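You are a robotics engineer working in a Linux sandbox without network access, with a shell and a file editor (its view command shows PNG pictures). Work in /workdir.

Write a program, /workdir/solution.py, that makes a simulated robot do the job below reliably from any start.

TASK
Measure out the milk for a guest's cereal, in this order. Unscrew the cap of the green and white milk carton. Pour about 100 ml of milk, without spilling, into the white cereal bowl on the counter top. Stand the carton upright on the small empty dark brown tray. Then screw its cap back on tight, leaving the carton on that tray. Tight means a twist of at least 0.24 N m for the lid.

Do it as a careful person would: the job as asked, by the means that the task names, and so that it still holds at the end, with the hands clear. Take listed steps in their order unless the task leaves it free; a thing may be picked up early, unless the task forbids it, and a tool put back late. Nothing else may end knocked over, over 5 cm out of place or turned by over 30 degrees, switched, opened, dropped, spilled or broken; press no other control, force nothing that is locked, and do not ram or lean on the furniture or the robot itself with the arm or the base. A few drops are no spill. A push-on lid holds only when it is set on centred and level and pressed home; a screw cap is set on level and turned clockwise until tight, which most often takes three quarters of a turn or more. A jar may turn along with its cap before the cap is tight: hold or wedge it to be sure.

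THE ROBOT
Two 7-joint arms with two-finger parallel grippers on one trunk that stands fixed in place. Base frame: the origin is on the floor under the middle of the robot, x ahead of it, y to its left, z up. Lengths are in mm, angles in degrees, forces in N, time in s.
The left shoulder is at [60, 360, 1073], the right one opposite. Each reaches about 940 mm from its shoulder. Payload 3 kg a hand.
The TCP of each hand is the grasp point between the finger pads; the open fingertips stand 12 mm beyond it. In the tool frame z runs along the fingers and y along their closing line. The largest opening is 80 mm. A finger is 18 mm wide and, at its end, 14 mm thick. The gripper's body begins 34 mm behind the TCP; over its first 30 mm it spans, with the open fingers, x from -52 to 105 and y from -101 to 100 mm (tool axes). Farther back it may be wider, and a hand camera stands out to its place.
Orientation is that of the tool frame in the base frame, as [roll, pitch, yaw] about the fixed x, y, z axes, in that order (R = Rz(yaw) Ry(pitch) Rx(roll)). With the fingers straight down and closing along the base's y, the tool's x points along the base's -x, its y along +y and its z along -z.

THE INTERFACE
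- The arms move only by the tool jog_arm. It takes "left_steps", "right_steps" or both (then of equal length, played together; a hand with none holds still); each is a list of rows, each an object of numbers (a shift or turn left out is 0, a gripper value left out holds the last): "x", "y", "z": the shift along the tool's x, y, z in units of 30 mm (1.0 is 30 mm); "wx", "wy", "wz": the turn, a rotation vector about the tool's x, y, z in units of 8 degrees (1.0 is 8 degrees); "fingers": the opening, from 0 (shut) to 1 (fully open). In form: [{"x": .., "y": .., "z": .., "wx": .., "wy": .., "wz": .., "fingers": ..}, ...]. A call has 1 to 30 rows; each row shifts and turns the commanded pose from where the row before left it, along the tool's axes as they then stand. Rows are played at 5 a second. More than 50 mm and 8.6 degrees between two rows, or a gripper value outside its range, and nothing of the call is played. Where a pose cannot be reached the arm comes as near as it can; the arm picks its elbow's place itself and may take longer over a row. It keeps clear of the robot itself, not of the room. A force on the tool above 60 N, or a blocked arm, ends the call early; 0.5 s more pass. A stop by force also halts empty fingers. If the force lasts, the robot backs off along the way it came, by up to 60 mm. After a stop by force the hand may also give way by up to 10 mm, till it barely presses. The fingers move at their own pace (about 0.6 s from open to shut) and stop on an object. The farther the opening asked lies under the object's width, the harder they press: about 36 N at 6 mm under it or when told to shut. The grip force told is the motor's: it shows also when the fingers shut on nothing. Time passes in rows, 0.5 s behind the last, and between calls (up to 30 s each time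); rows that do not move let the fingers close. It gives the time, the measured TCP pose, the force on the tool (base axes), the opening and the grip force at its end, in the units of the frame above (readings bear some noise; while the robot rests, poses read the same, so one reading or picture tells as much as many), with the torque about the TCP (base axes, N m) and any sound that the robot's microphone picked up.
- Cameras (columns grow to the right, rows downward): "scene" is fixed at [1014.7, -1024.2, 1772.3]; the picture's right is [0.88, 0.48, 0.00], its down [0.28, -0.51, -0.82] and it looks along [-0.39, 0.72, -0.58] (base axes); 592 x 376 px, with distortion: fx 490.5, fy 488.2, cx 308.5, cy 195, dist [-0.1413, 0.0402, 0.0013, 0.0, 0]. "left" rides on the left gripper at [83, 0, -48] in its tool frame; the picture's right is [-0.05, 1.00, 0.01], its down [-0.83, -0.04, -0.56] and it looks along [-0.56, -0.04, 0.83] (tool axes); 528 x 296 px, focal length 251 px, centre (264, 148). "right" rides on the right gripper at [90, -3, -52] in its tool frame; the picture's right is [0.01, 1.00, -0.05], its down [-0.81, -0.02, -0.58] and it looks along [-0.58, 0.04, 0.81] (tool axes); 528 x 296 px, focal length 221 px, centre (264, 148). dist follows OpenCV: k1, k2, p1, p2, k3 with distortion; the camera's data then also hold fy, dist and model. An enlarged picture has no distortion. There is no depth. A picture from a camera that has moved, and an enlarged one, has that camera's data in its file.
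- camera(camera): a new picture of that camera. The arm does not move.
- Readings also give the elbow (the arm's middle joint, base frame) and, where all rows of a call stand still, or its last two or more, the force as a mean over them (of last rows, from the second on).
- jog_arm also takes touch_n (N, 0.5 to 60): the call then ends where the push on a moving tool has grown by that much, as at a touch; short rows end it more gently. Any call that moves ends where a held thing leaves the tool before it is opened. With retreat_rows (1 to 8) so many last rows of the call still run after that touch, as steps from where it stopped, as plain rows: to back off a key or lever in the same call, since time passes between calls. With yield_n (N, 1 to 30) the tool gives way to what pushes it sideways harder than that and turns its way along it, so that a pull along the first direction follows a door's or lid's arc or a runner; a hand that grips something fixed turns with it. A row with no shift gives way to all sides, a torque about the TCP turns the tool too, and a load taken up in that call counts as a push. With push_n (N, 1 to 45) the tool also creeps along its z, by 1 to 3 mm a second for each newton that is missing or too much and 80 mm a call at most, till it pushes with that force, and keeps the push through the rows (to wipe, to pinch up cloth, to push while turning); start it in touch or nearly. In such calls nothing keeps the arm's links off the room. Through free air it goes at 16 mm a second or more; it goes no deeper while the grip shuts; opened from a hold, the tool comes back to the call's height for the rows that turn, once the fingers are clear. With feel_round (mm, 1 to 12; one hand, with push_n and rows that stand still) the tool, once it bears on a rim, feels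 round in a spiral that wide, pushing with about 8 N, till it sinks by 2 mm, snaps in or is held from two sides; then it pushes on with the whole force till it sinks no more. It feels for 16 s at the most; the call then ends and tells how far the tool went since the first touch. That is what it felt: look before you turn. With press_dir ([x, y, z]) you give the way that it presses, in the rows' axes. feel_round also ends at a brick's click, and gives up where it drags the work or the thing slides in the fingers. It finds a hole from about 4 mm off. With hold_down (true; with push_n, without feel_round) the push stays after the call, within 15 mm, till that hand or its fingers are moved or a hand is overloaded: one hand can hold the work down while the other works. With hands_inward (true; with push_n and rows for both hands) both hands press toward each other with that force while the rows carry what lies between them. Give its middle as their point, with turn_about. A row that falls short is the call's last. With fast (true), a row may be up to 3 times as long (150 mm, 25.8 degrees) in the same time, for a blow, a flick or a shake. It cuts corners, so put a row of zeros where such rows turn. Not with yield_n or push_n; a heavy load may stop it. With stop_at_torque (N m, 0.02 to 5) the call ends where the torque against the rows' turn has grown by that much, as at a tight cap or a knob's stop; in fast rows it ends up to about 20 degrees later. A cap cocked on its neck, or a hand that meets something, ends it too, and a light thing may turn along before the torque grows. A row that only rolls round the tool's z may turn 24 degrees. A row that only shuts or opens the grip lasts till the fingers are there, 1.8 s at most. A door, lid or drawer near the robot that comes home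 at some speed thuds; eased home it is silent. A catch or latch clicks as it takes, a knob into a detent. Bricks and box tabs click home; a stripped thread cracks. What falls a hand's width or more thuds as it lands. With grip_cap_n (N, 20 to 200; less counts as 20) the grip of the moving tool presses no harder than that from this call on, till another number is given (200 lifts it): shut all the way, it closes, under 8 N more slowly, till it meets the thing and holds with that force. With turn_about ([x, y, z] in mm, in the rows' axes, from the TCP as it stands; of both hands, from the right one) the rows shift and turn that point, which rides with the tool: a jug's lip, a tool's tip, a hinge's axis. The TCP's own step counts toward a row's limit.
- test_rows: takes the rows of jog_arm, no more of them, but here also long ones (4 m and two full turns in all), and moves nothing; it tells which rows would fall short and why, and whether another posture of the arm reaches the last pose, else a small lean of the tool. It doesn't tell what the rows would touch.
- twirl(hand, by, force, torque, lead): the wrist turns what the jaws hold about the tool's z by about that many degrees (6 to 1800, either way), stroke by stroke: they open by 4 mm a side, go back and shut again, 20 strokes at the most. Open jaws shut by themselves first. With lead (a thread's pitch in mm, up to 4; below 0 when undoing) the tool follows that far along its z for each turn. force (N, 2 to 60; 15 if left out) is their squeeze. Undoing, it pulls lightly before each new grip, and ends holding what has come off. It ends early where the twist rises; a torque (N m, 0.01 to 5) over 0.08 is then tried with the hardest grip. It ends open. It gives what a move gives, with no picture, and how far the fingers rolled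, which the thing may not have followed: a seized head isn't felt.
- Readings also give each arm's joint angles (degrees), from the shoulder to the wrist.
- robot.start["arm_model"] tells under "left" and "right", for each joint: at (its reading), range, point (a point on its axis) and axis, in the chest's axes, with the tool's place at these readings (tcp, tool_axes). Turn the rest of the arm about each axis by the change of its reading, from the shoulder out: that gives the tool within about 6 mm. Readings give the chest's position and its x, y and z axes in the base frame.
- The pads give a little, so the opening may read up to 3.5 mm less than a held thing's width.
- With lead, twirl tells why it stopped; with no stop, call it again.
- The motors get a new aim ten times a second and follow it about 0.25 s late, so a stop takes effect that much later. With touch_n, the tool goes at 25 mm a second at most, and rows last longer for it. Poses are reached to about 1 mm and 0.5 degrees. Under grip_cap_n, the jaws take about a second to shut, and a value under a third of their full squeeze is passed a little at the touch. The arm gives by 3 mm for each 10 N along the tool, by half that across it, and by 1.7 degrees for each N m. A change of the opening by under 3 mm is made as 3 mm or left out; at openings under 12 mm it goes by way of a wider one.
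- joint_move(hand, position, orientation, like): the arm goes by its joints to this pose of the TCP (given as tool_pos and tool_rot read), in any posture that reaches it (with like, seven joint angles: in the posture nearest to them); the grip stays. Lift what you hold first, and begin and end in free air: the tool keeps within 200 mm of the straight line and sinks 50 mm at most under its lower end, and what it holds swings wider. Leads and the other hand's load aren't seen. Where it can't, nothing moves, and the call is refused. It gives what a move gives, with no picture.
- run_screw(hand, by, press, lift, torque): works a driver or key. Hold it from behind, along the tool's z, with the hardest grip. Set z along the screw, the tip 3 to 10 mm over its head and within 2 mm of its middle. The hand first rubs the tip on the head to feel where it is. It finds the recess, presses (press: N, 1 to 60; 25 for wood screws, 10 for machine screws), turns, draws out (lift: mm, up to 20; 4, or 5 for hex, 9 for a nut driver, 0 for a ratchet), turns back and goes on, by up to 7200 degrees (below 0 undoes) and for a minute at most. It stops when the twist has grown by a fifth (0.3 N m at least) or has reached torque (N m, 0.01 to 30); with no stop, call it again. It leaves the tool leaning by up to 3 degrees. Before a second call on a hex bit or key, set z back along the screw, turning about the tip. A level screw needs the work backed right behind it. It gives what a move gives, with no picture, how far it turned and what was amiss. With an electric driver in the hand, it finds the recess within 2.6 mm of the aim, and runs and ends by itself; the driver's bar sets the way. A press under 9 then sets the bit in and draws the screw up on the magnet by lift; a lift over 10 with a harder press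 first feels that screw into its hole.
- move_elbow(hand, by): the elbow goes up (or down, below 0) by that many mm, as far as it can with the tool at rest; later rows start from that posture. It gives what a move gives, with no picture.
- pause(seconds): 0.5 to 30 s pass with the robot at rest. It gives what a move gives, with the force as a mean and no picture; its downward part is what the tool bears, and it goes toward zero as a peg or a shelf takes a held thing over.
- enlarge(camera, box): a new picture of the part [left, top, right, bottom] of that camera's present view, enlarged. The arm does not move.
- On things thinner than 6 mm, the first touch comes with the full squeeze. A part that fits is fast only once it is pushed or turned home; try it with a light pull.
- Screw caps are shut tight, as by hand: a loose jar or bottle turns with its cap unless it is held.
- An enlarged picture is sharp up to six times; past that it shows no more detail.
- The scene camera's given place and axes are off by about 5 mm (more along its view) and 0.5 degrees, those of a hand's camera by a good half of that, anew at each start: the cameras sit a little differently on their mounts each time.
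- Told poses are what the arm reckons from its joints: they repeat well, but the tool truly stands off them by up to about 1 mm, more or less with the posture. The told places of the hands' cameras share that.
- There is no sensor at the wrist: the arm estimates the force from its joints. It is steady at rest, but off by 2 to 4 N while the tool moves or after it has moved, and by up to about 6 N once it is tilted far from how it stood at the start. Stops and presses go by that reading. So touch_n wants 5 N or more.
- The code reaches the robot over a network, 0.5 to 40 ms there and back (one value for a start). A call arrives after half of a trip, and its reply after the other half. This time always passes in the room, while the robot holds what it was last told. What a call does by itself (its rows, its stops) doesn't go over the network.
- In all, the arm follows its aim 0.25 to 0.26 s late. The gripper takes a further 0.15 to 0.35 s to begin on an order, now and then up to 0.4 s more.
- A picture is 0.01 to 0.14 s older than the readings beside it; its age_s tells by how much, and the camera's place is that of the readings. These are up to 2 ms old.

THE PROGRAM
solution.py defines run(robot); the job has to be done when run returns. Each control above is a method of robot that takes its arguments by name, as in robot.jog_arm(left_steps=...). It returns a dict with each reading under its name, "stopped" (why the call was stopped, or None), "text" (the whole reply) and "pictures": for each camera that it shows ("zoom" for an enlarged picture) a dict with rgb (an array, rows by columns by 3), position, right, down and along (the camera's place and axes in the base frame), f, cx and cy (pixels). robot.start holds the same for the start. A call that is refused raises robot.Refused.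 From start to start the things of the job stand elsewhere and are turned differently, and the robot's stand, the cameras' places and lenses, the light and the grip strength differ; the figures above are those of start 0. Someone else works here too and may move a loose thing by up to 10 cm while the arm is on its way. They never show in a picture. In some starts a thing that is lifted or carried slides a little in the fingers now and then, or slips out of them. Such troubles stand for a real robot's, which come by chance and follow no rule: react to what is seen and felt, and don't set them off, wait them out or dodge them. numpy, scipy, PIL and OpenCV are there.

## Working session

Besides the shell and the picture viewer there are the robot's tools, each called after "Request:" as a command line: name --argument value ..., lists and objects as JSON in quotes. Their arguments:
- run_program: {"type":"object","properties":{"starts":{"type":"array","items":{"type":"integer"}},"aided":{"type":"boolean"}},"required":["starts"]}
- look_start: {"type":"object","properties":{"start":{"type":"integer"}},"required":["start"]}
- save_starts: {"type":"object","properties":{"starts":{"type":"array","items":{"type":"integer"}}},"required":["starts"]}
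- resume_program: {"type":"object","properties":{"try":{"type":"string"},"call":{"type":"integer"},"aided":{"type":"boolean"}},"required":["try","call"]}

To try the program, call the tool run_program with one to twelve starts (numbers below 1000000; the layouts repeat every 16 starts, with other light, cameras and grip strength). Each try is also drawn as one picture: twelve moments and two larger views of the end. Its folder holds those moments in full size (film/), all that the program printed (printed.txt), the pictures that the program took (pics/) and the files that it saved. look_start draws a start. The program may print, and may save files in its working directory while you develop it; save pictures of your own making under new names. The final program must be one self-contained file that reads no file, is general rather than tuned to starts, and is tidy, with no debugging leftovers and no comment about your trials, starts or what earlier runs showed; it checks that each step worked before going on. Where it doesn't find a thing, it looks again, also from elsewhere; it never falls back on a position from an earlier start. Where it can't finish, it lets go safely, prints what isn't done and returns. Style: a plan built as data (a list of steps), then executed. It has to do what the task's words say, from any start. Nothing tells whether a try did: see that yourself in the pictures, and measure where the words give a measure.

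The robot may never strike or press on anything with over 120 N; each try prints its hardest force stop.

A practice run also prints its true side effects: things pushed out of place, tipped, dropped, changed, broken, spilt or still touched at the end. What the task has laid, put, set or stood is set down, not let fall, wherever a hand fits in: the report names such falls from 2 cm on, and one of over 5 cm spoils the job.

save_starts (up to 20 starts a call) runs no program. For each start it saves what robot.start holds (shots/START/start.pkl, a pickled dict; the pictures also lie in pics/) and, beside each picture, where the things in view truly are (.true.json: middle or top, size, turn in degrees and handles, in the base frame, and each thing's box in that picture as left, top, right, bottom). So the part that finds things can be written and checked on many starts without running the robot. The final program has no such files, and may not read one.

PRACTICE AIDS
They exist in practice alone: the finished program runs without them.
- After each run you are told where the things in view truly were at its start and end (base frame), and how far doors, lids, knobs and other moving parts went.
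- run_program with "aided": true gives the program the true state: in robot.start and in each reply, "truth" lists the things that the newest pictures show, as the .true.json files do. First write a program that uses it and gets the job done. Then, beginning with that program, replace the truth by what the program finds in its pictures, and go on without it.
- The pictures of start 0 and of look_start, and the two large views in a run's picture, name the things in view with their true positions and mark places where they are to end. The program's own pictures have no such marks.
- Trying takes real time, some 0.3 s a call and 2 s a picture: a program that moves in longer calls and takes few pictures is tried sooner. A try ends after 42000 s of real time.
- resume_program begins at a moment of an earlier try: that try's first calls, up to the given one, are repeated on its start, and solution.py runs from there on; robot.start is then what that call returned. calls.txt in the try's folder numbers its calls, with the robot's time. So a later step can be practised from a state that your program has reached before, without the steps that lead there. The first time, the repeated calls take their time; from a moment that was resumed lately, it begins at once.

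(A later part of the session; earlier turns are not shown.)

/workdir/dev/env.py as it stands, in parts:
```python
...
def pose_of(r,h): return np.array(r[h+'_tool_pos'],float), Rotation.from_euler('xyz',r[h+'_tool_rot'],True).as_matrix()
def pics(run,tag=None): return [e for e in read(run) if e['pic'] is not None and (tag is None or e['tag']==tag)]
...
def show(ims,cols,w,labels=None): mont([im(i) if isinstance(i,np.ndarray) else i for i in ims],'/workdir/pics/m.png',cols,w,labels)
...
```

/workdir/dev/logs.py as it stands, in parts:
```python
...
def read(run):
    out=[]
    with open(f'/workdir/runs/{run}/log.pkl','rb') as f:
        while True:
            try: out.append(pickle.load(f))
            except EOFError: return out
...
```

```bash
cd /workdir/dev && cat b_see.py
```

```text
def brightness(picture):
    return np.log(picture.rgb.mean(axis=2) + 12)


def balanced(picture):
    """The colours with the cast of the light taken out."""
    rgb = picture.rgb
    most, least = rgb.max(axis=2), rgb.min(axis=2)
    pale = (least > 0.7 * most) & (most < 250) & (most > 0.8 * np.median(most))
    grey = np.median(rgb[pale], axis=0) if pale.sum() > 500 else np.ones(3)
    return cv2.GaussianBlur(rgb * (grey.mean() / grey).astype(np.float32), (0, 0), 0.8)


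def greenness(picture):
    red, green, blue = cv2.split(balanced(picture))
    return np.clip(((green - np.maximum(red, blue)) / (green + 20) - 0.06) / 0.14, 0, 1)


def grid(*axes):
    return np.array(list(itertools.product(*axes)), float)


def climb(score, start, steps):
    """The arguments near start that give the highest score, and that score."""
    start = np.asarray(start, float)
    result = optimize.minimize(lambda x: -score(x), start, method="Nelder-Mead", options=dict(
        initial_simplex=np.vstack([start, start + np.diag(steps)]), xatol=0.05, fatol=1e-3))
    return result.x, -result.fun


def best_fit(fits, least):
    """Of pairs of a thing and its match, the best that is over least; else None and 0."""
    return max((fit for fit in fits if fit[1] > least), key=lambda fit: fit[1], default=(None, 0.0))


def find_lens_error(picture, gap):
    """How far the camera stands off its told place, from the finger pads in a picture in tool axes."""
    face, tip, root, seam = 9.0, 8.3, -7.0, 9.3
    layer = cv2.GaussianBlur(brightness(picture), (0, 0), 0.35 * picture.scale_at(np.zeros(3)))

    def on_pads(across, along):
        return grid([face], [sign * (gap / 2 + y) for sign in (-1, 1) for y in across], along)

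    def score(errors):
        def rise(before, after):
            return (picture.sample(layer, after - errors[..., None, :])
                    - picture.sample(layer, before - errors[..., None, :]))

        along, pad, finger = np.linspace(root + 1, tip - 1, 7), (3, 5, 7), (2, 4, 6, 8, 10.5, 11.7, 13)
        seams = rise(on_pads([seam - 0.5], along), on_pads([seam + 0.5], along))
        tips = np.abs(rise(on_pads(finger, [tip - 0.5]), on_pads(finger, [tip + 0.5])))
        roots = rise(on_pads(pad, [root - 0.5]), on_pads(pad, [root + 0.5]))
        return (2 * np.tanh(seams).mean(axis=-1) + np.tanh(tips).mean(axis=-1) + np.tanh(roots).mean(axis=-1)
                - 0.002 * (errors ** 2).sum(axis=-1))

    errors = grid(*[np.arange(-most, most + 0.1, 0.8) for most in (8, 8, 11.2)])
    return climb(score, errors[score(errors).argmax()], [0.5] * 3)[0]


class Edges:
    """How a layer of a picture changes across given lines in space."""

    def __init__(self, picture, layer, near, blur):
        self.picture = picture
        sigma = max(0.7, blur * picture.scale_at(near))
        soft = cv2.GaussianBlur(layer.astype(np.float32), (0, 0), sigma) * 2.5 * sigma
        self.down, self.right = np.gradient(soft)

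    def steps(self, line):
        """For each piece of the line: the layer's step across it, and along it."""
        middles = (line[..., 1:, :] + line[..., :-1, :]) / 2
        run = np.diff(self.picture.pixels(line), axis=-2)
        run *= (self.picture.shows(middles, 2) / (np.linalg.norm(run, axis=-1) + 1e-6))[..., None]
        right, down = self.picture.sample(self.right, middles), self.picture.sample(self.down, middles)
        return right * run[..., 1] - down * run[..., 0], right * run[..., 0] + down * run[..., 1]

    def inward(self, line):
        """For each piece of a line that runs anticlockwise round a patch: the step up into the patch."""
        return self.steps(line)[0]

    def alignment(self, line, faint):
        """For each piece: 1 if an edge well over faint runs along it, -1 if one runs across it."""
        across, along = self.steps(line)
        return (across ** 2 - 9 * along ** 2) / (across ** 2 + 9 * along ** 2 + faint ** 2)


def arc(centre, radius, facing, span, pieces=16):
    angles = np.radians(facing + np.linspace(-span / 2, span / 2, pieces + 1))
    return centre + radius * np.column_stack([np.cos(angles), np.sin(angles), 0 * angles])


def top_outline(carton, eye):
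    """The outline of the carton's green top with its two bands and two flaps, as seen from eye."""
    along, sides = np.linspace(-0.9, 0.9, 13), []
    for side in range(4):
        out, across = heading(carton.yaw + 90 * side), heading(carton.yaw + 90 * side + 90)
        middle = carton.foot + TOP_HEIGHT * UP + CARTON_HALF * out
        hang = np.full_like(along, BAND_DEPTH) if side % 2 else FLAP_DEPTH * (1 - np.abs(along))
        facing = (eye - middle) @ out > 0
        sides.append(middle + CARTON_HALF * along[:, None] * across - facing * hang[:, None] * UP)
    return np.array(sides)


def spout_match(edges, foot, capped):
    """How well the white collar with the cap or the bare neck on it fits a picture's greenness."""
    facing = bearing(edges.picture.position - foot)
    collar = -edges.inward(arc(foot + (TOP_HEIGHT + 0.6) * UP, COLLAR_RADIUS, facing, 180 if capped else 240))
    if capped:
        upper = edges.inward(arc(foot + CAP_RIM * UP, CAP_RADIUS, facing, 150))
    else:
        upper = -edges.inward(arc(foot + NECK_HEIGHT * UP, NECK_RADIUS, facing + 180, 120))
    return (collar.mean() + upper.mean()) / 2


def fit_carton(pictures, guess, capped, blurs=(4.0, 2.0, 0.8)):
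    """The upright carton near the guess that fits the pictures best, and the share of its outline seen.

    Its height is taken from the pictures only if there are several.
    """
    layers = [greenness(picture) for picture in pictures]
    free = np.array([1, 1, len(pictures) > 1, 1.0])

    def changed(change):
        return Carton(guess.foot + (free * change)[:3], guess.yaw + change[3])

    def outlines(carton):
        return np.array([edges.inward(top_outline(carton, edges.picture.position)).ravel() for edges in views])

    def score(change):
        carton = changed(change)
        spouts = [spout_match(edges, carton.foot, capped) for edges in views if blur < 1]
        return outlines(carton).mean(axis=1).sum() + sum(spouts)

    for blur in blurs:
        views = [Edges(picture, layer, guess.foot + TOP_HEIGHT * UP, blur) for picture, layer in zip(pictures, layers)]
        guess = changed(climb(score, np.zeros(4), [blur, blur, blur, 2 * blur])[0])
    views = [Edges(picture, layer, guess.foot + TOP_HEIGHT * UP, 2.0) for picture, layer in zip(pictures, layers)]
    return guess, (outlines(guess) > 0.25).mean(axis=1).min()


def find_sag(picture, carton):
    """How far the carton has slid down from where it was gripped, by the green on the side that faces the hand."""
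    across, sags = np.arange(-8.0, 9), np.arange(60.0)
    edge = TOP_HEIGHT - (BAND_DEPTH if carton.yaw % 180 else FLAP_DEPTH - across[-1])
    strip = carton.foot + grid([-CARTON_HALF], across, edge - sags).reshape(len(across), len(sags), 3)
    green = (picture.sample(greenness(picture), strip) > 0.4) & picture.shows(strip)
    return max(sags[green.all(axis=0)], default=0.0)


def green_patches(picture, least):
    """Middle (pixels) and area of each green patch of at least so many pixels."""
    _, _, stats, middles = cv2.connectedComponentsWithStats((greenness(picture) > 0.5).astype(np.uint8))
    return [(middle, area) for middle, area in zip(middles[1:], stats[1:, cv2.CC_STAT_AREA]) if area >= least]


def find_carton(pictures, capped, height=None):
    """The upright carton that all pictures show, or None. Without the height of its foot it takes two."""
    first, guesses = pictures[0], []
    levels = [height] if height is not None else first.position[2] - TOP_HEIGHT - np.arange(150, 600, 12)
    layers = [greenness(picture) for picture in pictures]
    for middle, area in green_patches(first, 250):
        for level in levels:
            top = first.on_level(middle, level + TOP_HEIGHT - 5)
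            if not 0.35 < area / (2 * CARTON_HALF * first.scale_at(top)) ** 2 < 2.0:
                continue
            views = [Edges(picture, layer, top, 6.0) for picture, layer in zip(pictures, layers)]
            for yaw in range(0, 180, 15):
                carton = Carton(at_height(top, level), float(yaw))
                match = sum(edges.inward(top_outline(carton, edges.picture.position)).mean() for edges in views)
                guesses.append((match, carton))
    guesses = [carton for _, carton in sorted(guesses, key=lambda entry: -entry[0])[:3]]
    guesses += [carton._replace(yaw=carton.yaw + 90) for carton in guesses[:1]]
    return best_fit([fit_carton(pictures, guess, capped) for guess in guesses], 0.65)[0]


class TopView:
    """A picture laid out on a level: rows run along x, columns along y."""

    CELL = 3.0

    def __init__(self, picture, z):
        xs, ys = np.arange(200, 1150, self.CELL), np.arange(-850, 850, self.CELL)
        self.points = np.stack(np.broadcast_arrays(xs[:, None], ys[None, :], z), axis=-1)
        middle = picture.on_level(picture.size / 2, z)
        layer = cv2.GaussianBlur(brightness(picture), (0, 0), max(0.6, 1.2 * picture.scale_at(middle)))
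        along_x, along_y = np.gradient(picture.sample(layer, self.points))
        self.slope = (along_x + 1j * along_y) * picture.shows(self.points, 4)

    def match(self, field, outline, weights):
        """At every cell: the mean of field times weights (both complex) along the outline laid round it."""
        half = int(np.abs(outline).max() / self.CELL) + 4
        kernel = np.zeros((2 * half + 1, 2 * half + 1), complex)
        np.add.at(kernel, tuple(np.round(outline[:, :2] / self.CELL).astype(int).T + half), weights / len(weights))
        return sum(cv2.filter2D(part(field).astype(np.float32), -1, cv2.GaussianBlur(part(kernel).copy(), (0, 0), 0.7))
                   for part in (np.real, np.imag))

    def peaks(self, score, count):
        rows, columns = np.nonzero((score == ndimage.maximum_filter(score, 15)) & (score > 0.05))
        best = np.argsort(-score[rows, columns])[:count]
        return list(zip(rows[best], columns[best]))


def colours_at(picture, points):
    rgb = balanced(picture)
    return np.stack([picture.sample(rgb[..., channel], points) for channel in range(3)], axis=-1)


def tray_outline(tray, grown=0.0):
    half, corner = TRAY_HALF + grown, 14.0
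    sides = [np.column_stack([np.full(11, half[side % 2]), np.linspace(-1, 1, 11) * (half[1 - side % 2] - corner),
                              np.zeros(11)]) @ turn(UP, tray.yaw + 90 * side).T for side in range(4)]
    return tray.middle + np.array(sides)


def is_brown(picture, tray):
    inside = np.median(colours_at(picture, tray_outline(tray, -25).reshape(-1, 3)), axis=0)
    around = np.percentile(colours_at(picture, tray_outline(tray, 20).reshape(-1, 3))[:, 1], 70)
    return inside[0] > 1.12 * inside[1:].max() + 1 and inside[1] < 0.65 * around


def fit_tray(picture, guess, least_seen=0.7):
    """The tray near the guess that fits the picture best, and how well the part in view fits."""
    def changed(change):
        return Tray(guess.middle + at_height(change, 0), guess.yaw + change[2])

    edges = Edges(picture, -brightness(picture), guess.middle, 1.5)
    change, match = climb(lambda x: np.tanh(2 * edges.inward(tray_outline(changed(x)))).mean(), np.zeros(3), [2] * 3)
    return changed(change), match / max(picture.shows(tray_outline(changed(change))).mean(), least_seen)


def find_tray(picture, counter):
    """The small dark brown tray and how well it fits, or None and 0."""
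    view = TopView(picture, counter + TRAY_HEIGHT)
    field = view.slope / (np.abs(view.slope) + 0.15)
    yaws, scores = np.arange(0.0, 180, 5), []
    for yaw in yaws:
        outward = np.repeat(np.exp(1j * np.radians(yaw + 90 * np.arange(4))), 11)
        scores.append(view.match(field, tray_outline(Tray(np.zeros(3), yaw)).reshape(-1, 3), outward))
    best_yaw = yaws[np.argmax(scores, axis=0)]
    guesses = [Tray(view.points[cell], best_yaw[cell]) for cell in view.peaks(np.max(scores, axis=0), 6)]
    return best_fit([fit_tray(picture, guess) for guess in guesses if is_brown(picture, guess)], 0.68)


def is_white(picture, middle):
    points = np.vstack([circle(middle, part * BOWL_RADIUS) for part in (0.3, 0.6, 0.85)])
    if picture.shows(points).mean() < 0.3:
        return False
    inside = colours_at(picture, points[picture.shows(points)])
    around = np.percentile(colours_at(picture, circle(middle, 1.5 * BOWL_RADIUS))[:, 1], 70)
    return np.median(inside[:, 1]) > 0.55 * around and np.median(inside.min(axis=1) / (inside.max(axis=1) + 1)) > 0.8


def fit_bowl(picture, guess):
    """The bowl near the guess that fits the picture best, and how well the part in view fits."""
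    def changed(change):
        return Bowl(guess.rim + at_height(change, 0), BOWL_RADIUS + 2 * math.tanh(change[2] / 2))

    def score(change):
        return np.tanh(np.abs(edges.inward(arc(*changed(change), 0, 360, 60))) / 0.08).mean()

    change = np.zeros(3)
    for blur in (1.5, 0.7):
        edges = Edges(picture, brightness(picture), guess.rim, blur)
        change = climb(score, change, [blur] * 3)[0]
    rim = arc(*changed(change), 0, 360, 60)
    return changed(change), edges.alignment(rim, 0.02).mean() / max(picture.shows(rim).mean(), 0.55)


def find_bowl(picture, counter):
    """The white bowl and how well it fits, or None and 0."""
    view = TopView(picture, counter + BOWL_HEIGHT)
    field = view.slope ** 2 / (np.abs(view.slope) ** 2 + 0.02 ** 2)
    ring = circle(np.zeros(3), BOWL_RADIUS, 120)
    cells = view.peaks(view.match(field, ring, ((ring[:, 0] + 1j * ring[:, 1]) / BOWL_RADIUS) ** 2), 8)
    guesses = [Bowl(view.points[cell], BOWL_RADIUS) for cell in cells]
    return best_fit([fit_bowl(picture, guess) for guess in guesses if is_white(picture, guess.rim)], 0.45)


def stir(before, after, bowl):
    """How much the fine detail in the bowl has changed between two pictures from one place."""
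    scale, change = after.scale_at(bowl.rim), brightness(after) - brightness(before)
    detail = cv2.GaussianBlur(change, (0, 0), 0.8 * scale) - cv2.GaussianBlur(change, (0, 0), 2.4 * scale)
    clear = cv2.GaussianBlur(before.hidden + after.hidden, (0, 0), 4 * scale) < 0.02
    seen = clear & (after.covered([circle(bowl.rim, 0.85 * bowl.radius)]) > 0)
    return np.percentile(np.abs(detail[seen]), 90) if seen.any() else 0.0
```

```bash
cd /workdir/dev && cat c_arm.py d_plan.py
```

```text
# --------------------------------------------------------------------------
# The arms
# --------------------------------------------------------------------------

# Balls (x, y, z, radius) round the gripper, its camera and the wrist, in tool axes.
HAND_BALLS = np.array([[0, y, -64, 32] for y in (-74, -37, 0, 37, 74)] + [
    [88, 0, -56, 22], [55, 0, -90, 12], [0, 0, -122, 48], [-55, 0, -125, 32],
    [0, 0, -185, 48], [0, 0, -235, 48], [0, -45, -8, 18], [0, 45, -8, 18]], float)
STRAIGHT_ELBOW = 27.0       # reading of the elbow joint at the arm's longest reach


class ArmModel:
    """Kinematics of one arm and the room that it takes."""

    def __init__(self, start, name):
        model = start["arm_model"][name]
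        chest, origin = np.array(start["chest axes"], float).T, np.array(start["chest position"], float)
        self.rest = np.array(model["at"], float)
        self.low, self.high = np.array(model["range"], float).T
        self.low[3] = STRAIGHT_ELBOW
        self.points = np.array(model["point"]) @ chest.T + origin
        self.axes = np.array([unit(chest @ axis) for axis in model["axis"]])
        self.tcp = chest @ model["tcp"] + origin
        self.rot = Rotation.from_matrix(chest @ np.array(model["tool_axes"]).T).as_matrix()
        self.shoulder = self.points[0]

    def forward(self, joints):
        """Tool position and rotation, and each joint's point and axis."""
        rot, shift = np.eye(3), np.zeros(3)
        points, axes = np.empty((7, 3)), np.empty((7, 3))
        for i in range(7):
            points[i], axes[i] = rot @ self.points[i] + shift, rot @ self.axes[i]
            rot = rot @ turn(self.axes[i].tolist(), joints[i] - self.rest[i])
            shift = points[i] - rot @ self.points[i]
        return rot @ self.tcp + shift, rot @ self.rot, points, axes

    def solve(self, pose, joints, rounds=12):
        """The posture near joints that gives the pose, or None."""
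        for _ in range(rounds):
            pos, rot, points, axes = self.forward(joints)
            error = np.r_[(pose[0] - pos) / 300, np.radians(rotation_vector(pose[1] @ rot.T))]
            if np.abs(error).max() < 4e-3:
                return joints
            jacobian = np.vstack([np.cross(axes, pos - points).T / 300, axes.T])
            step = np.degrees(jacobian.T @ np.linalg.solve(jacobian @ jacobian.T + 1e-3 * np.eye(6), error))
            joints = np.clip(joints + step * min(1.0, 25 / np.abs(step).max()), self.low, self.high)
        return None

    def track(self, joints, poses):
        """The postures met on straight moves through the poses, or None."""
        here, postures = self.forward(joints)[:2], []
        for pose in poses:
            for via in between(here, pose, 60, 15):
                joints = self.solve(via, joints)
                if joints is None:
                    return None
                postures.append(joints)
            here = pose
        return postures

    def slack(self, joints):
        """Degrees to the nearest joint limit."""
        return np.minimum(joints - self.low, self.high - joints).min()

    def balls(self, joints):
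        pos, rot, points, axes = self.forward(joints)
        shoulder, elbow, wrist = points[0], points[3], points[4]
        back = axes[4] * np.sign(axes[4] @ (elbow - wrist))
        links = [(wrist, 55), (wrist + 75 * axes[5], 55), (wrist + 85 * axes[5] + 90 * back, 35),
                 (wrist + 70 * axes[5] + 170 * back, 35), (wrist + 240 * back, 60), (wrist + 320 * back, 60),
                 (elbow + 50 * axes[3], 60), (elbow - 50 * axes[3], 60),
                 (0.3 * shoulder + 0.7 * points[2], 62), (0.6 * shoulder + 0.4 * points[2], 62)]
        return np.vstack([hand_balls((pos, rot)), [np.r_[centre, radius] for centre, radius in links]])


def hand_balls(pose):
    return np.column_stack([HAND_BALLS[:, :3] @ pose[1].T + pose[0], HAND_BALLS[:, 3]])


def ball_shapes(balls):
    corners = grid(*[(-1, 0, 1)] * 3)
    corners /= np.maximum(np.linalg.norm(corners, axis=1, keepdims=True), 1)
    return [ball[:3] + ball[3] * corners for ball in balls]


def ball_gap(some, others):
    distances = np.linalg.norm(some[:, None, :3] - others[None, :, :3], axis=2)
    return (distances - some[:, None, 3] - others[None, :, 3]).min()


class Link:
    """Passes calls to the robot and keeps its newest readings."""

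    def __init__(self, robot):
        self.robot = robot
        self.readings = dict(robot.start)

    def call(self, control, **arguments):
        try:
            reply = getattr(self.robot, control)(**arguments)
        except self.robot.Refused as refusal:
            raise Failure(f"{control} was refused: {refusal}") from refusal
        self.readings.update(reply)
        return reply

    @property
    def time(self):
        return self.readings["time"]


class Arm:
    """One arm with its gripper and camera."""

    def __init__(self, link, name):
        self.link, self.name = link, name
        self.model = ArmModel(link.readings, name)
        self.side = np.sign(self.model.shoulder[1])
        self.lens = Picture(link.readings["pictures"][name]).seen_from(self.pose)
        self.lens_error = np.zeros(3)

    def reading(self, what):
        return np.array(self.link.readings[f"{self.name}_{what}"], float)

    @property
    def pose(self):
        return self.reading("tool_pos"), Rotation.from_euler("xyz", self.reading("tool_rot"), True).as_matrix()

    @property
    def joints(self):
        return self.reading("joint angles")

    @property
    def gap(self):
        return float(self.reading("finger_gap"))

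    def jog(self, rows, **options):
        """Plays rows; gives the reason if they were stopped."""
        for first in range(0, len(rows), 30):
            reply = self.link.call("jog_arm", **{f"{self.name}_steps": rows[first:first + 30]}, **options)
            if reply["stopped"]:
                return reply["stopped"]
        return None

    def follow(self, poses, **options):
        """Moves through the poses, one row each; gives the reason if stopped."""
        rows, (pos, rot) = [], self.pose
        for next_pos, next_rot in poses:
            numbers = np.r_[rot.T @ (next_pos - pos) / 30, rotation_vector(rot.T @ next_rot) / 8]
            rows.append(dict(zip(("x", "y", "z", "wx", "wy", "wz"), numbers.tolist())))
            pos, rot = next_pos, next_rot
        return self.jog(rows, **options)

    def is_at(self, pose, tolerance=6.0):
        pos, rot = self.pose
        return np.linalg.norm(pose[0] - pos) < tolerance and np.linalg.norm(rotation_vector(pose[1] @ rot.T)) < 3

    def go(self, *poses, step=45.0, step_angle=8.0, eased=False):
        """Straight moves through free air, which have to arrive."""
        way = [self.pose]
        for pose in poses:
            way += between(way[-1], pose, step, step_angle, eased)
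        stopped = self.follow(way[1:])
        if not self.is_at(way[-1]):
            raise Failure(f"the {self.name} hand did not arrive ({stopped or 'out of reach'})")

    def rise_to(self, z):
        pos, rot = self.pose
        if pos[2] < z - 5:
            self.follow(between(self.pose, (at_height(pos, z), rot), 45, 8))

    def shift(self, by, **pace):
        pos, rot = self.pose
        self.go((pos + by, rot), **pace)

    def feel(self, pose, force, step=4.0):
        """Moves slowly toward the pose; tells whether something was touched."""
        return bool(self.follow(between(self.pose, pose, step, 3.0), touch_n=force))

    def swing(self, joints, splits=2):
        """Goes by the joints into a posture like the given one; where that is refused, in two halves."""
        pos, rot = self.model.forward(joints)[:2]
        pitch, yaw = math.asin(np.clip(-rot[2, 0], -1, 1)), math.atan2(rot[1, 0], rot[0, 0])
        rest = Rotation.from_euler("yz", [pitch, yaw]).as_matrix().T @ rot
        angles = np.degrees([math.atan2(rest[2, 1], rest[1, 1]), pitch, yaw])
        try:
            self.link.call("joint_move", hand=self.name, position=pos.tolist(),
                           orientation=angles.tolist(), like=joints.tolist())
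        except Failure:
            if splits == 0:
                self.go((pos, rot))
            else:
                self.swing((self.joints + joints) / 2, splits - 1)
                self.swing(joints, splits - 1)
        if not self.is_at((pos, rot)):
            raise Failure(f"the {self.name} arm did not get into its posture")

    def set_gap(self, width):
        self.jog([{"fingers": width / 80}])

    def grip(self, force):
        """Shuts the fingers with that force and gives the width of what they hold."""
        self.jog([{"fingers": 0}, {}, {}], grip_cap_n=force)
        return self.gap

    def load(self, seconds=1.0):
        """What the resting hand bears (N), with the offset left by its last move."""
        self.link.call("pause", seconds=seconds)
        return -self.reading("ft_force")[2]

    def corrected(self, data):
        picture = Picture(data)
        picture.position = picture.position + self.pose[1] @ self.lens_error
        return picture

    def picture(self):
        return self.corrected(self.link.call("camera", camera=self.name)["pictures"][self.name])

    def close_up(self, point, reach):
        """An enlarged picture of all within reach (mm) of the point."""
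        pos, rot = self.pose
        box = self.lens.box_round(rot.T @ (point - pos) - self.lens_error, reach)
        return self.corrected(self.link.call("enlarge", camera=self.name, box=box)["pictures"]["zoom"])

    def looking(self, eye, target, raised=8.0):
        """The pose with the camera at eye and the target so many degrees over the picture's middle."""
        along = unit(target - eye)
        right = unit(np.cross(UP, along))
        along = turn(right, -raised) @ along
        rot = Rotation.from_matrix(np.column_stack([right, np.cross(along, right), along]) @ self.lens.axes)
        return eye - rot.apply(self.lens.position), rot.as_matrix()


# --------------------------------------------------------------------------
# Choosing poses
# --------------------------------------------------------------------------

GRIP_HEIGHT = 122.0         # the carton is held this far over its foot ...
GRIP_SHORT = 6.0            # ... and this far short of its middle, clear of the palm
STAND_OFF = 85.0            # where the approach to it begins
SWING_HEIGHT = 400.0        # over the counter; postures are changed up there
CAP_GRIP = 234.0            # TCP over the carton's foot when the cap is held
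HOVER = 45.0                # over that, where the cap or neck is looked at
CARRY_HEIGHT = 30.0         # the carried carton's foot over the counter
POUR_SKEW = 15.0            # tipping a little forward, too, lifts the gripper's end clear of the bowl
LIP_SHORT = 8.0             # the lip stays this far short of the bowl's middle
EASY = 25.0                 # slack (degrees) and clearance (mm) that count as ample

Grip = namedtuple("Grip", "ease yaw posture holding")
Pour = namedtuple("Pour", "ease yaw side way holding")
Stand = namedtuple("Stand", "ease yaw way")


def grip_pose(foot, yaw, back=0.0, up=0.0):
    return foot + (GRIP_HEIGHT + up) * UP - (GRIP_SHORT + back) * heading(yaw), fingers_level(yaw)


def held_foot(pose):
    return pose[0] + pose[1] @ [-GRIP_HEIGHT, 0, GRIP_SHORT]


def carton_balls(foot, axis):
    return np.array([np.r_[foot + height * axis, 48.0] for height in (40, 90, 140, 190)])


def laden_balls(model, postures):
    """The balls of an arm and the carton that it holds, in all these postures."""
    balls = []
    for posture in postures:
        pose = model.forward(posture)[:2]
        balls += [model.balls(posture), carton_balls(held_foot(pose), pose[1][:, 0])]
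    return np.vstack(balls)


def bowl_gap(balls, bowl):
    """Least distance from the balls to the cylinder round the bowl."""
    out = np.maximum(level_distance(balls[:, :3], bowl.rim) - bowl.radius - 2, 0)
    return (np.hypot(out, np.maximum(balls[:, 2] - bowl.rim[2], 0)) - balls[:, 3]).min()


def tray_gap(point, tray):
    local = (turn(UP, -tray.yaw) @ (point - tray.middle))[:2]
    return np.linalg.norm(np.maximum(np.abs(local) - TRAY_HALF, 0))


def rate(model, joints, poses, counter, bowl, others=None):
    """How easy the moves are (least slack or clearance; 0 or less: not possible), and the last posture."""
    postures = model.track(joints, poses)
    if postures is None:
        return -1.0, joints
    ease = EASY
    for posture in postures:
        balls = model.balls(posture)
        ease = min(ease, model.slack(posture), 4 * ((balls[:, 2] - balls[:, 3]).min() - counter),
                   4 * bowl_gap(balls, bowl), EASY if others is None else ball_gap(balls, others))
    return ease, postures[-1]


def grips(model, carton, bowl):
    """The ways to take the carton from the side that faces the other arm, the easiest first."""
    found = []
    outward = bearing(carton.foot - model.shoulder)
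    sense = np.sign(model.axes[0][2])
    for yaw in carton.yaw + 90.0 * np.arange(4):
        slant = wrap(yaw - outward)
        if not 15 < slant * np.sign(model.shoulder[1]) < 125:
            continue
        for swivel in (0, 25, 50):
            seed = np.array([sense * outward + swivel, 20, -swivel, 125, -100, 75, -25])
            holding = model.solve(grip_pose(carton.foot, yaw), seed, 40)
            if holding is None:
                continue
            way = [grip_pose(carton.foot, yaw), grip_pose(carton.foot, yaw, STAND_OFF),
                   grip_pose(carton.foot, yaw, STAND_OFF, SWING_HEIGHT - GRIP_HEIGHT)]
            ease, posture = rate(model, holding, way, carton.foot[2], bowl)
            if ease > 3:
                found.append(Grip(ease + 0.05 * model.slack(holding) - 0.1 * abs(slant), outward + slant, posture, holding))
    return sorted(found, key=lambda grip: -grip.ease)


def box_edges(low, high):
    """Points along the edges of a box."""
    points = grid(*np.linspace(low, high, 15).T)
    return points[(np.isclose(points, low) | np.isclose(points, high)).sum(axis=1) >= 2]


# The gripper's body, its fingers and its camera, in tool axes; the carton, from the middle of its foot.
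HAND_PARTS = np.array([box_edges([-24, -101, -95], [24, 101, -34]), box_edges([-11, -60, -34], [11, 60, 12]),
                       box_edges([68, -20, -75], [108, 20, -36])])
CARTON_SHAPE = box_edges([-35, -35, 0], [35, 35, TOP_HEIGHT + 3])


def laden_parts(sag):
    """The hand's parts and the carton that has slid down by sag, in tool axes."""
    return np.vstack([HAND_PARTS, [CARTON_SHAPE[:, ::-1] + [-GRIP_HEIGHT - sag, 0, GRIP_SHORT]]])


def pour_pose(bowl, counter, yaw, side, tilt, sag=0.0):
    """The hand's lowest safe pose with the carton tipped toward its left (side 1) or right (-1).

    The lip is over the bowl from 50 degrees of tilt on.
    """
    def tipped(angle):
        return turn(heading(toward + 90), angle) @ fingers_level(yaw)

    toward = yaw + side * (90 - POUR_SKEW)
    lip = bowl.rim - (LIP_SHORT + np.interp(tilt, [0, 50], [50, 0])) * heading(toward)
    pos = at_height(lip - tipped(max(tilt, 50)) @ [NECK_HEIGHT - GRIP_HEIGHT - sag, 0, GRIP_SHORT], 0)
    points = pos + np.vstack([*laden_parts(sag), laden_parts(sag + 12)[-1]]) @ tipped(tilt).T
    outside = level_distance(points, bowl.rim) - bowl.radius
    floor = np.interp(outside, [6, 22], [bowl.rim[2] + 9, counter + 14])
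    carried = counter + GRIP_HEIGHT + sag + CARRY_HEIGHT - tilt
    return at_height(pos, max(carried, (floor - points[:, 2]).max())), tipped(tilt)


def carry_way(start, end, bowl):
    """Poses that take the upright carton from start to end, round the bowl."""
    way = []
    for pos, rot in between(start, end, 20, 5):
        away = at_height(pos - bowl.rim, 0)
        lack = bowl.radius + 70 - np.linalg.norm(away)
        way.append((pos + max(lack, 0) * unit(away), rot))
    return way[:-1] + [end]


def pours(model, joints, counter, bowl):
    """The ways to pour from the robot's side of the bowl, the best first."""
    found = []
    start = model.forward(joints)[:2]
    held_yaw = bearing(start[1][:, 2])
    for side in (1, -1):
        for slant in range(-60, 61, 15):
            yaw = held_yaw + wrap(bearing(bowl.rim) + slant - (90 - POUR_SKEW) * side - held_yaw)
            if abs(yaw - held_yaw) > 110:
                continue
            tilts = [pour_pose(bowl, counter, yaw, side, tilt) for tilt in (0, 25, 50, 75, 95)]
            way = carry_way((at_height(start[0], tilts[0][0][2]), start[1]), tilts[0], bowl)
            ease, holding = rate(model, joints, way[::-3][::-1], counter, bowl)
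            if ease > 3:
                ease = min(ease, rate(model, holding, tilts[1:], counter, bowl)[0])
            if ease > 3:
                found.append(Pour(ease + 0.05 * slant * side, yaw, side, way, holding))
    return sorted(found, key=lambda pour: -pour.ease)


def cap_posture(model, foot):
    """The posture of an arm that hovers over a carton standing at foot, or None."""
    pose = foot + (CAP_GRIP + HOVER) * UP, fingers_down(bearing(foot - model.shoulder))
    postures = model.track(model.rest, [pose])
    return postures[-1] if postures and model.slack(postures[-1]) > 14 else None


def stands(model, joints, counter, bowl, tray, capper_model):
    """The ways to bring the carton over the tray that leave room for the other arm, the best first."""
    found = []
    start = model.forward(joints)[:2]
    held_yaw, foot = bearing(start[1][:, 2]), at_height(tray.middle, counter)
    capping = cap_posture(capper_model, foot)
    if capping is None:
        return found
    for askew in range(0, 360, 15):
        yaw = held_yaw + wrap(tray.yaw + askew - held_yaw)
        if abs(wrap(yaw - bearing(foot))) > 75 or abs(yaw - held_yaw) > 120:
            continue
        way = carry_way(start, grip_pose(foot, yaw, up=start[0][2] - counter - GRIP_HEIGHT), bowl)
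        ease, over = rate(model, joints, way[::-3][::-1], counter, bowl)
        if ease > 3:
            leaving = [grip_pose(foot, yaw), grip_pose(foot, yaw, STAND_OFF)]
            ease = min(ease, rate(model, over, leaving, counter, bowl, capper_model.balls(capping))[0])
        if ease > 3:
            found.append(Stand(ease - 0.05 * abs(wrap(yaw - bearing(foot))) - 0.01 * wrap(askew, 90) ** 2, yaw, way))
    return sorted(found, key=lambda stand: -stand.ease)


def sight_gap(eye, points, balls):
    """Least distance from the balls to the lines of sight from the eye to the points."""
    parts = np.linspace(0, 1, 25)[:, None, None]
    along = (eye + parts * (points - eye)).reshape(-1, 3)
    return ball_gap(np.column_stack([along, np.zeros(len(along))]), balls)


def watching_pose(arm, bowl, passing, staying):
    """A pose that looks steeply into the bowl, clear of the balls passing and not blocked by those staying."""
    found = []
    inside = circle(bowl.rim - 25 * UP, 0.8 * bowl.radius, 8)
    for slant, out, up in itertools.product(range(-60, 61, 15), (170, 220, 270, 330, 400), (280, 350)):
        eye = bowl.rim + out * heading(bearing(arm.model.shoulder - bowl.rim) + slant) + up * UP
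        if level_distance(eye, 0) > level_distance(bowl.rim, 0):
            continue
        pose = arm.looking(eye, bowl.rim, 12)
        postures = arm.model.track(arm.joints, [pose])
        if postures is None or arm.model.slack(postures[-1]) < 15:
            continue
        if ball_gap(arm.model.balls(postures[-1]), passing) > 30:
            blocked = max(0.0, 5 - sight_gap(eye, inside, staying))
            found.append((min(math.degrees(math.atan2(up, out)), 60) - blocked, pose))
    return max(found, key=lambda entry: entry[0])[1] if found else None
```

```bash
cd /workdir/dev && cat x_pour.py x_dry.py logs.py mont.py; ls /workdir/runs; ls /workdir/runs/011_start100 /workdir/runs/011_start100/film; nproc; free -g
```

```text
def next_tilt(tilt,h):
    v=optimize.brentq(lambda v: head(v,tilt),1,CAPACITY) if head(CAPACITY,tilt)>0 else CAPACITY
    return tilt_for(v,h)
def experiment(self):
    holder,capper=self.holder,self.capper
    variant=int(abs(self.link.robot.start['left_tool_pos'][0])*10)%3; note('variant',variant)
    look=lambda: self.view(self.bowl.rim+8*UP,82)
    def to(t): self.carry(between(holder.pose,self.tipped([t])[0],45,8))
    def hold(n,name):
        tag(name); look()
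        for i in range(n): holder.jog([{}]); look()
    tag('empty'); look(); look()
    self.see_sag(); self.tip_gently(38); tag('search'); before=look(); tilt=38; quiet=[.015]
    while tilt<98:
        if tilt<66: self.see_sag()
        tilt=min(next_tilt(tilt,3.6),tilt+7); to(tilt); pic=look(); s=stir(before,pic,self.bowl); before=pic
        note('stir',tilt,self.tilt,100*s,int(_time.time()-_T0))
        if s>max(.05,2.2*np.median(quiet)): break
        quiet.append(s)
    self.poured=100
    tilt=next_tilt(tilt,(2,4.5,7)[variant]); to(tilt); hold((8,5,3)[variant],'flow1')
    to(tilt-15); hold(2,'rest1')
    tilt=next_tilt(tilt,(5,4,2.5)[variant]); self.carry(self.tipped([tilt-10,tilt-4,tilt]) if tilt-10-self.tilt<8 else self.tipped(np.linspace(self.tilt,tilt,6)[1:])); hold(2,'flow2')
    to(tilt-15); hold(1,'rest2')
    tag('back'); self.tip_gently(0); tag('full'); look(); look()
    home=capper.pose
    eye=self.bowl.rim+340*UP+130*heading(bearing(capper.model.shoulder-self.bowl.rim))
    capper.follow(between(capper.pose,capper.looking(eye,self.bowl.rim,12),45,8)); tag('steep'); look(); capper.picture(); capper.follow(between(capper.pose,home,45,8)); tag('after')
def experiment(self):
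    self.see_sag(); self.tip_gently(35); before=self.view(self.bowl.rim,80)
    for t in (42,48):
        self.see_sag(); self.carry(self.tipped([t])); pic=self.view(self.bowl.rim,80)
        note('stir',t,100*stir(before,pic,self.bowl)); before=pic
    self.poured=100
import pickle,sys,numpy as np
def read(run):
    out=[]
    with open(f'/workdir/runs/{run}/log.pkl','rb') as f:
        while True:
            try: out.append(pickle.load(f))
            except EOFError: return out
def show(run,h,a,b):
    for e in read(run):
        if a<=e['n']<=b and e['control'] not in('camera','enlarge'):
            r=e['r']; print(e['n'],e['control'][:5],[k[0] if k.endswith('steps') else f'{k}={v}' for k,v in e['kw'].items() if k not in('position','orientation','like')],r['time'],r[h+'_tool_pos'],r[h+'_ft_force'],r[h+'_finger_gap'],r[h+'_grasp_force'],r['stopped'] or '', *[l for l in e['text'].split('\n') if not l.startswith(('left','right','chest','time','stopped'))])
if __name__=='__main__': show(sys.argv[1],sys.argv[2],int(sys.argv[3]),int(sys.argv[4]))
import sys,pickle,numpy as np
from PIL import Image, ImageDraw
def load(f):
    if f.endswith('.pkl'): return Image.fromarray(pickle.load(open(f,'rb'))['pic']['rgb'])
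    return Image.open(f).convert('RGB')
def mont(ims,out,cols,w,labels=None):
    h=int(max(w*i.height/i.width for i in ims)); h=min(h,w)
    M=Image.new('RGB',(w*cols,h*((len(ims)+cols-1)//cols)))
    for k,i in enumerate(ims):
        s=min(w/i.width,h/i.height); i=i.resize((int(i.width*s),int(i.height*s)),Image.LANCZOS)
        if labels: ImageDraw.Draw(i).text((3,3),labels[k],fill=(255,0,0))
        M.paste(i,((k%cols)*w,(k//cols)*h))
    M.save(out)
if __name__=='__main__':
    fs=sys.argv[3:]
    mont([load(f) for f in fs],'/workdir/pics/m.png',int(sys.argv[1]),int(sys.argv[2]),[f[-28:] for f in fs])
002_start0
003_start0
004_start0
005_start0
006_start1
006_start15
006_start2
006_start6
008_start10
008_start13
008_start3
008_start4
008_start7
008_start9
009_start10
009_start11
009_start3
009_start5
009_start8
009_start9
010_start10
010_start12
010_start14
010_start3
010_start4
010_start9
011_start100
011_start101
011_start102
011_start103
011_start104
011_start106
011_start107
011_start109
011_start112
011_start115
/workdir/runs/011_start100:
calls.txt
film
film.png
log.pkl
notes.txt
pics
printed.txt
solution.py
state_bring_within_reach.pkl
state_clear_hands.pkl
state_pour_milk.pkl
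state_screw_cap_on.pkl
state_stand_on_tray.pkl
state_survey.pkl
state_take_carton.pkl
state_unscrew_cap.pkl

/workdir/runs/011_start100/film:
00_0s.png
01_14s.png
02_27s.png
03_39s.png
04_81s.png
05_92s.png
06_111s.png
07_126s.png
08_141s.png
09_157s.png
10_194s.png
11_209s.png
2
               total        used        free      shared  buff/cache   available
Mem:               3           0           3           0           0           3
Swap:              0           0           0
```

```bash
cd /workdir && cat > /tmp/f.py <<'EOF'
exec(open('/workdir/dev/env.py').read())
for s in (100,101,102,103,104,106,107,109,112,115):
    L=read(f'011_start{s}')
    print('==',s, [l.strip() for l in open(f'runs/011_start{s}/notes.txt') if 'variant' in l])
    last=None; out=''
    for e in L:
        if e['tag'] in('search','flow1','rest1','flow2','rest2') and e['control']=='jog_arm':
            r=e['r']; rot=pose_of(r,'right')[1]; tilt=math.degrees(math.acos(rot[2,0]))
            still=e['kw']['right_steps']==[{}]
            if tilt<72 and e['tag']=='search': continue
            if not still: out+=f"\n  t={r['time']:.1f} tilt {tilt:.1f} ({-r['right_ft_force'][2]:.2f}):"
            else: out+=f" {-r['right_ft_force'][2]:.2f}"
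            tl=r['time']
    print(out[1:], 'end',tl)
EOF
python3 /tmp/f.py
```

```text
== 100 ['48 variant 0']
  t=105.5 tilt 73.9 (9.40):
  t=106.3 tilt 76.6 (9.80):
  t=107.0 tilt 78.3 (9.90):
  t=107.8 tilt 80.7 (9.90):
  t=108.6 tilt 82.1 (9.30):
  t=109.3 tilt 83.2 (9.30): 9.00 8.80 8.90 8.60 8.50 8.50 8.50 8.40
  t=116.3 tilt 68.1 (9.30): 9.50 9.80
  t=119.0 tilt 85.7 (9.80): 10.30 10.30
  t=121.5 tilt 70.0 (8.70): 8.90 end 122.2
== 101 ['44 variant 0']
  t=109.0 tilt 74.0 (6.70):
  t=109.8 tilt 76.5 (6.80):
  t=110.6 tilt 78.5 (6.30):
  t=111.4 tilt 80.6 (7.40):
  t=112.2 tilt 82.1 (7.50):
  t=113.0 tilt 83.2 (6.50): 7.00 6.90 6.70 6.80 6.70 6.80 6.80 6.80
  t=120.3 tilt 68.3 (8.20): 8.40 8.50
  t=123.1 tilt 85.3 (7.20): 7.00 6.90
  t=125.6 tilt 70.4 (7.10): 6.90 end 126.4
== 102 ['40 variant 2']
  t=91.1 tilt 73.9 (6.40):
  t=91.8 tilt 76.3 (5.60):
  t=92.6 tilt 78.9 (5.40):
  t=93.5 tilt 80.5 (6.10):
  t=94.3 tilt 82.1 (5.70):
  t=95.1 tilt 85.5 (5.40): 5.30 5.10 5.00
  t=98.6 tilt 70.3 (6.10): 6.00 6.10
  t=101.4 tilt 86.7 (6.60): 6.50 6.40
  t=103.9 tilt 71.4 (4.30): 4.40 end 104.7
== 103 ['41 variant 1']
  t=94.9 tilt 74.0 (7.00):
  t=95.7 tilt 76.4 (7.10):
  t=96.4 tilt 79.3 (6.10): 5.80 5.50 5.60 5.70 5.60
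  t=101.0 tilt 64.3 (6.60): 6.30 6.30
  t=103.6 tilt 81.0 (5.20): 5.70 5.70
  t=105.9 tilt 66.1 (7.60): 7.40 end 106.7
== 104 ['42 variant 0']
  t=109.2 tilt 73.8 (6.40):
  t=110.0 tilt 76.9 (7.10):
  t=110.7 tilt 77.6 (7.00): 7.10 7.00 7.00 7.00 6.90 6.90 6.90 7.00
  t=117.8 tilt 63.0 (6.80): 4.80 5.20
  t=120.5 tilt 80.2 (6.70): 6.80 6.60
  t=123.0 tilt 65.7 (5.00): 6.70 end 123.8
== 106 ['45 variant 2']
  t=97.8 tilt 73.9 (8.10):
  t=98.6 tilt 76.5 (8.10):
  t=99.5 tilt 78.4 (9.10):
  t=100.3 tilt 82.2 (10.20): 9.90 9.80 9.70
  t=103.7 tilt 67.3 (8.30): 8.40 8.50
  t=106.4 tilt 83.2 (8.20): 8.00 7.90
  t=108.9 tilt 68.2 (7.90): 8.50 end 109.7
== 107 ['42 variant 0']
  t=94.2 tilt 73.9 (8.50):
  t=95.0 tilt 76.5 (8.10):
  t=95.7 tilt 78.7 (7.50):
  t=96.5 tilt 80.6 (8.30):
  t=97.2 tilt 81.4 (7.80): 7.70 7.70 7.50 7.50 7.40 7.40 7.40 7.50
  t=104.3 tilt 66.4 (7.50): 7.80 7.70
  t=106.9 tilt 83.7 (8.40): 8.60 8.50
  t=109.4 tilt 68.5 (7.70): 7.70 end 110.1
== 109 ['42 variant 2']
  t=102.7 tilt 73.9 (5.30):
  t=103.5 tilt 76.6 (6.30):
  t=104.2 tilt 78.3 (5.70):
  t=104.9 tilt 80.8 (6.30):
  t=105.7 tilt 82.1 (6.20):
  t=106.4 tilt 84.1 (4.80):
  t=107.2 tilt 85.6 (5.50):
  t=107.9 tilt 88.4 (6.50): 6.30 6.20 5.90
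  t=111.0 tilt 74.0 (3.60): 3.60 3.70
  t=113.6 tilt 90.3 (6.70): 6.80 6.60
  t=116.0 tilt 74.5 (3.00): 3.20 end 116.7
== 112 ['41 variant 2']
  t=94.4 tilt 74.0 (5.10):
  t=95.2 tilt 76.8 (3.50):
  t=96.0 tilt 78.6 (6.10):
  t=96.8 tilt 80.4 (4.40):
  t=97.6 tilt 83.6 (5.50): 5.20 5.10 5.00
  t=100.8 tilt 68.9 (4.40): 4.60 4.50
  t=103.6 tilt 85.0 (4.90): 4.70 4.70
  t=106.2 tilt 69.8 (4.60): 4.60 end 106.9
== 115 ['43 variant 0']
  t=96.6 tilt 73.7 (8.40):
  t=97.4 tilt 76.4 (9.30):
  t=98.1 tilt 78.7 (8.80):
  t=98.9 tilt 79.7 (10.20): 10.00 10.10 9.90 10.10 9.90 10.10 9.80 10.00
  t=105.8 tilt 64.7 (11.30): 10.70 10.90
  t=108.5 tilt 82.2 (8.40): 7.50 7.90
  t=111.0 tilt 67.0 (8.90): 8.90 end 111.7
```

```bash
cd /workdir && cat > /tmp/g.py <<'EOF'
exec(open('/workdir/dev/env.py').read())
ims=[];lab=[]
for s in (100,101,102,103,104,106,107,109,112,115):
    run=f'011_start{s}'
    for t in ('full','steep'):
        P=pics(run,t)
        if P:
            a=P[0]['pic']['rgb'][:,100:428].astype(np.float32)
            lo,hi=np.percentile(a[60:240,60:270],[1,99.5]); 
            ims.append((a-lo)/(hi-lo)*200+30); lab.append(f'{s} {t}')
        else: ims.append(np.zeros((296,328,3))); lab.append('')
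show(ims,5,328,lab)
EOF
python3 /tmp/g.py
```

```text
(no output)
```

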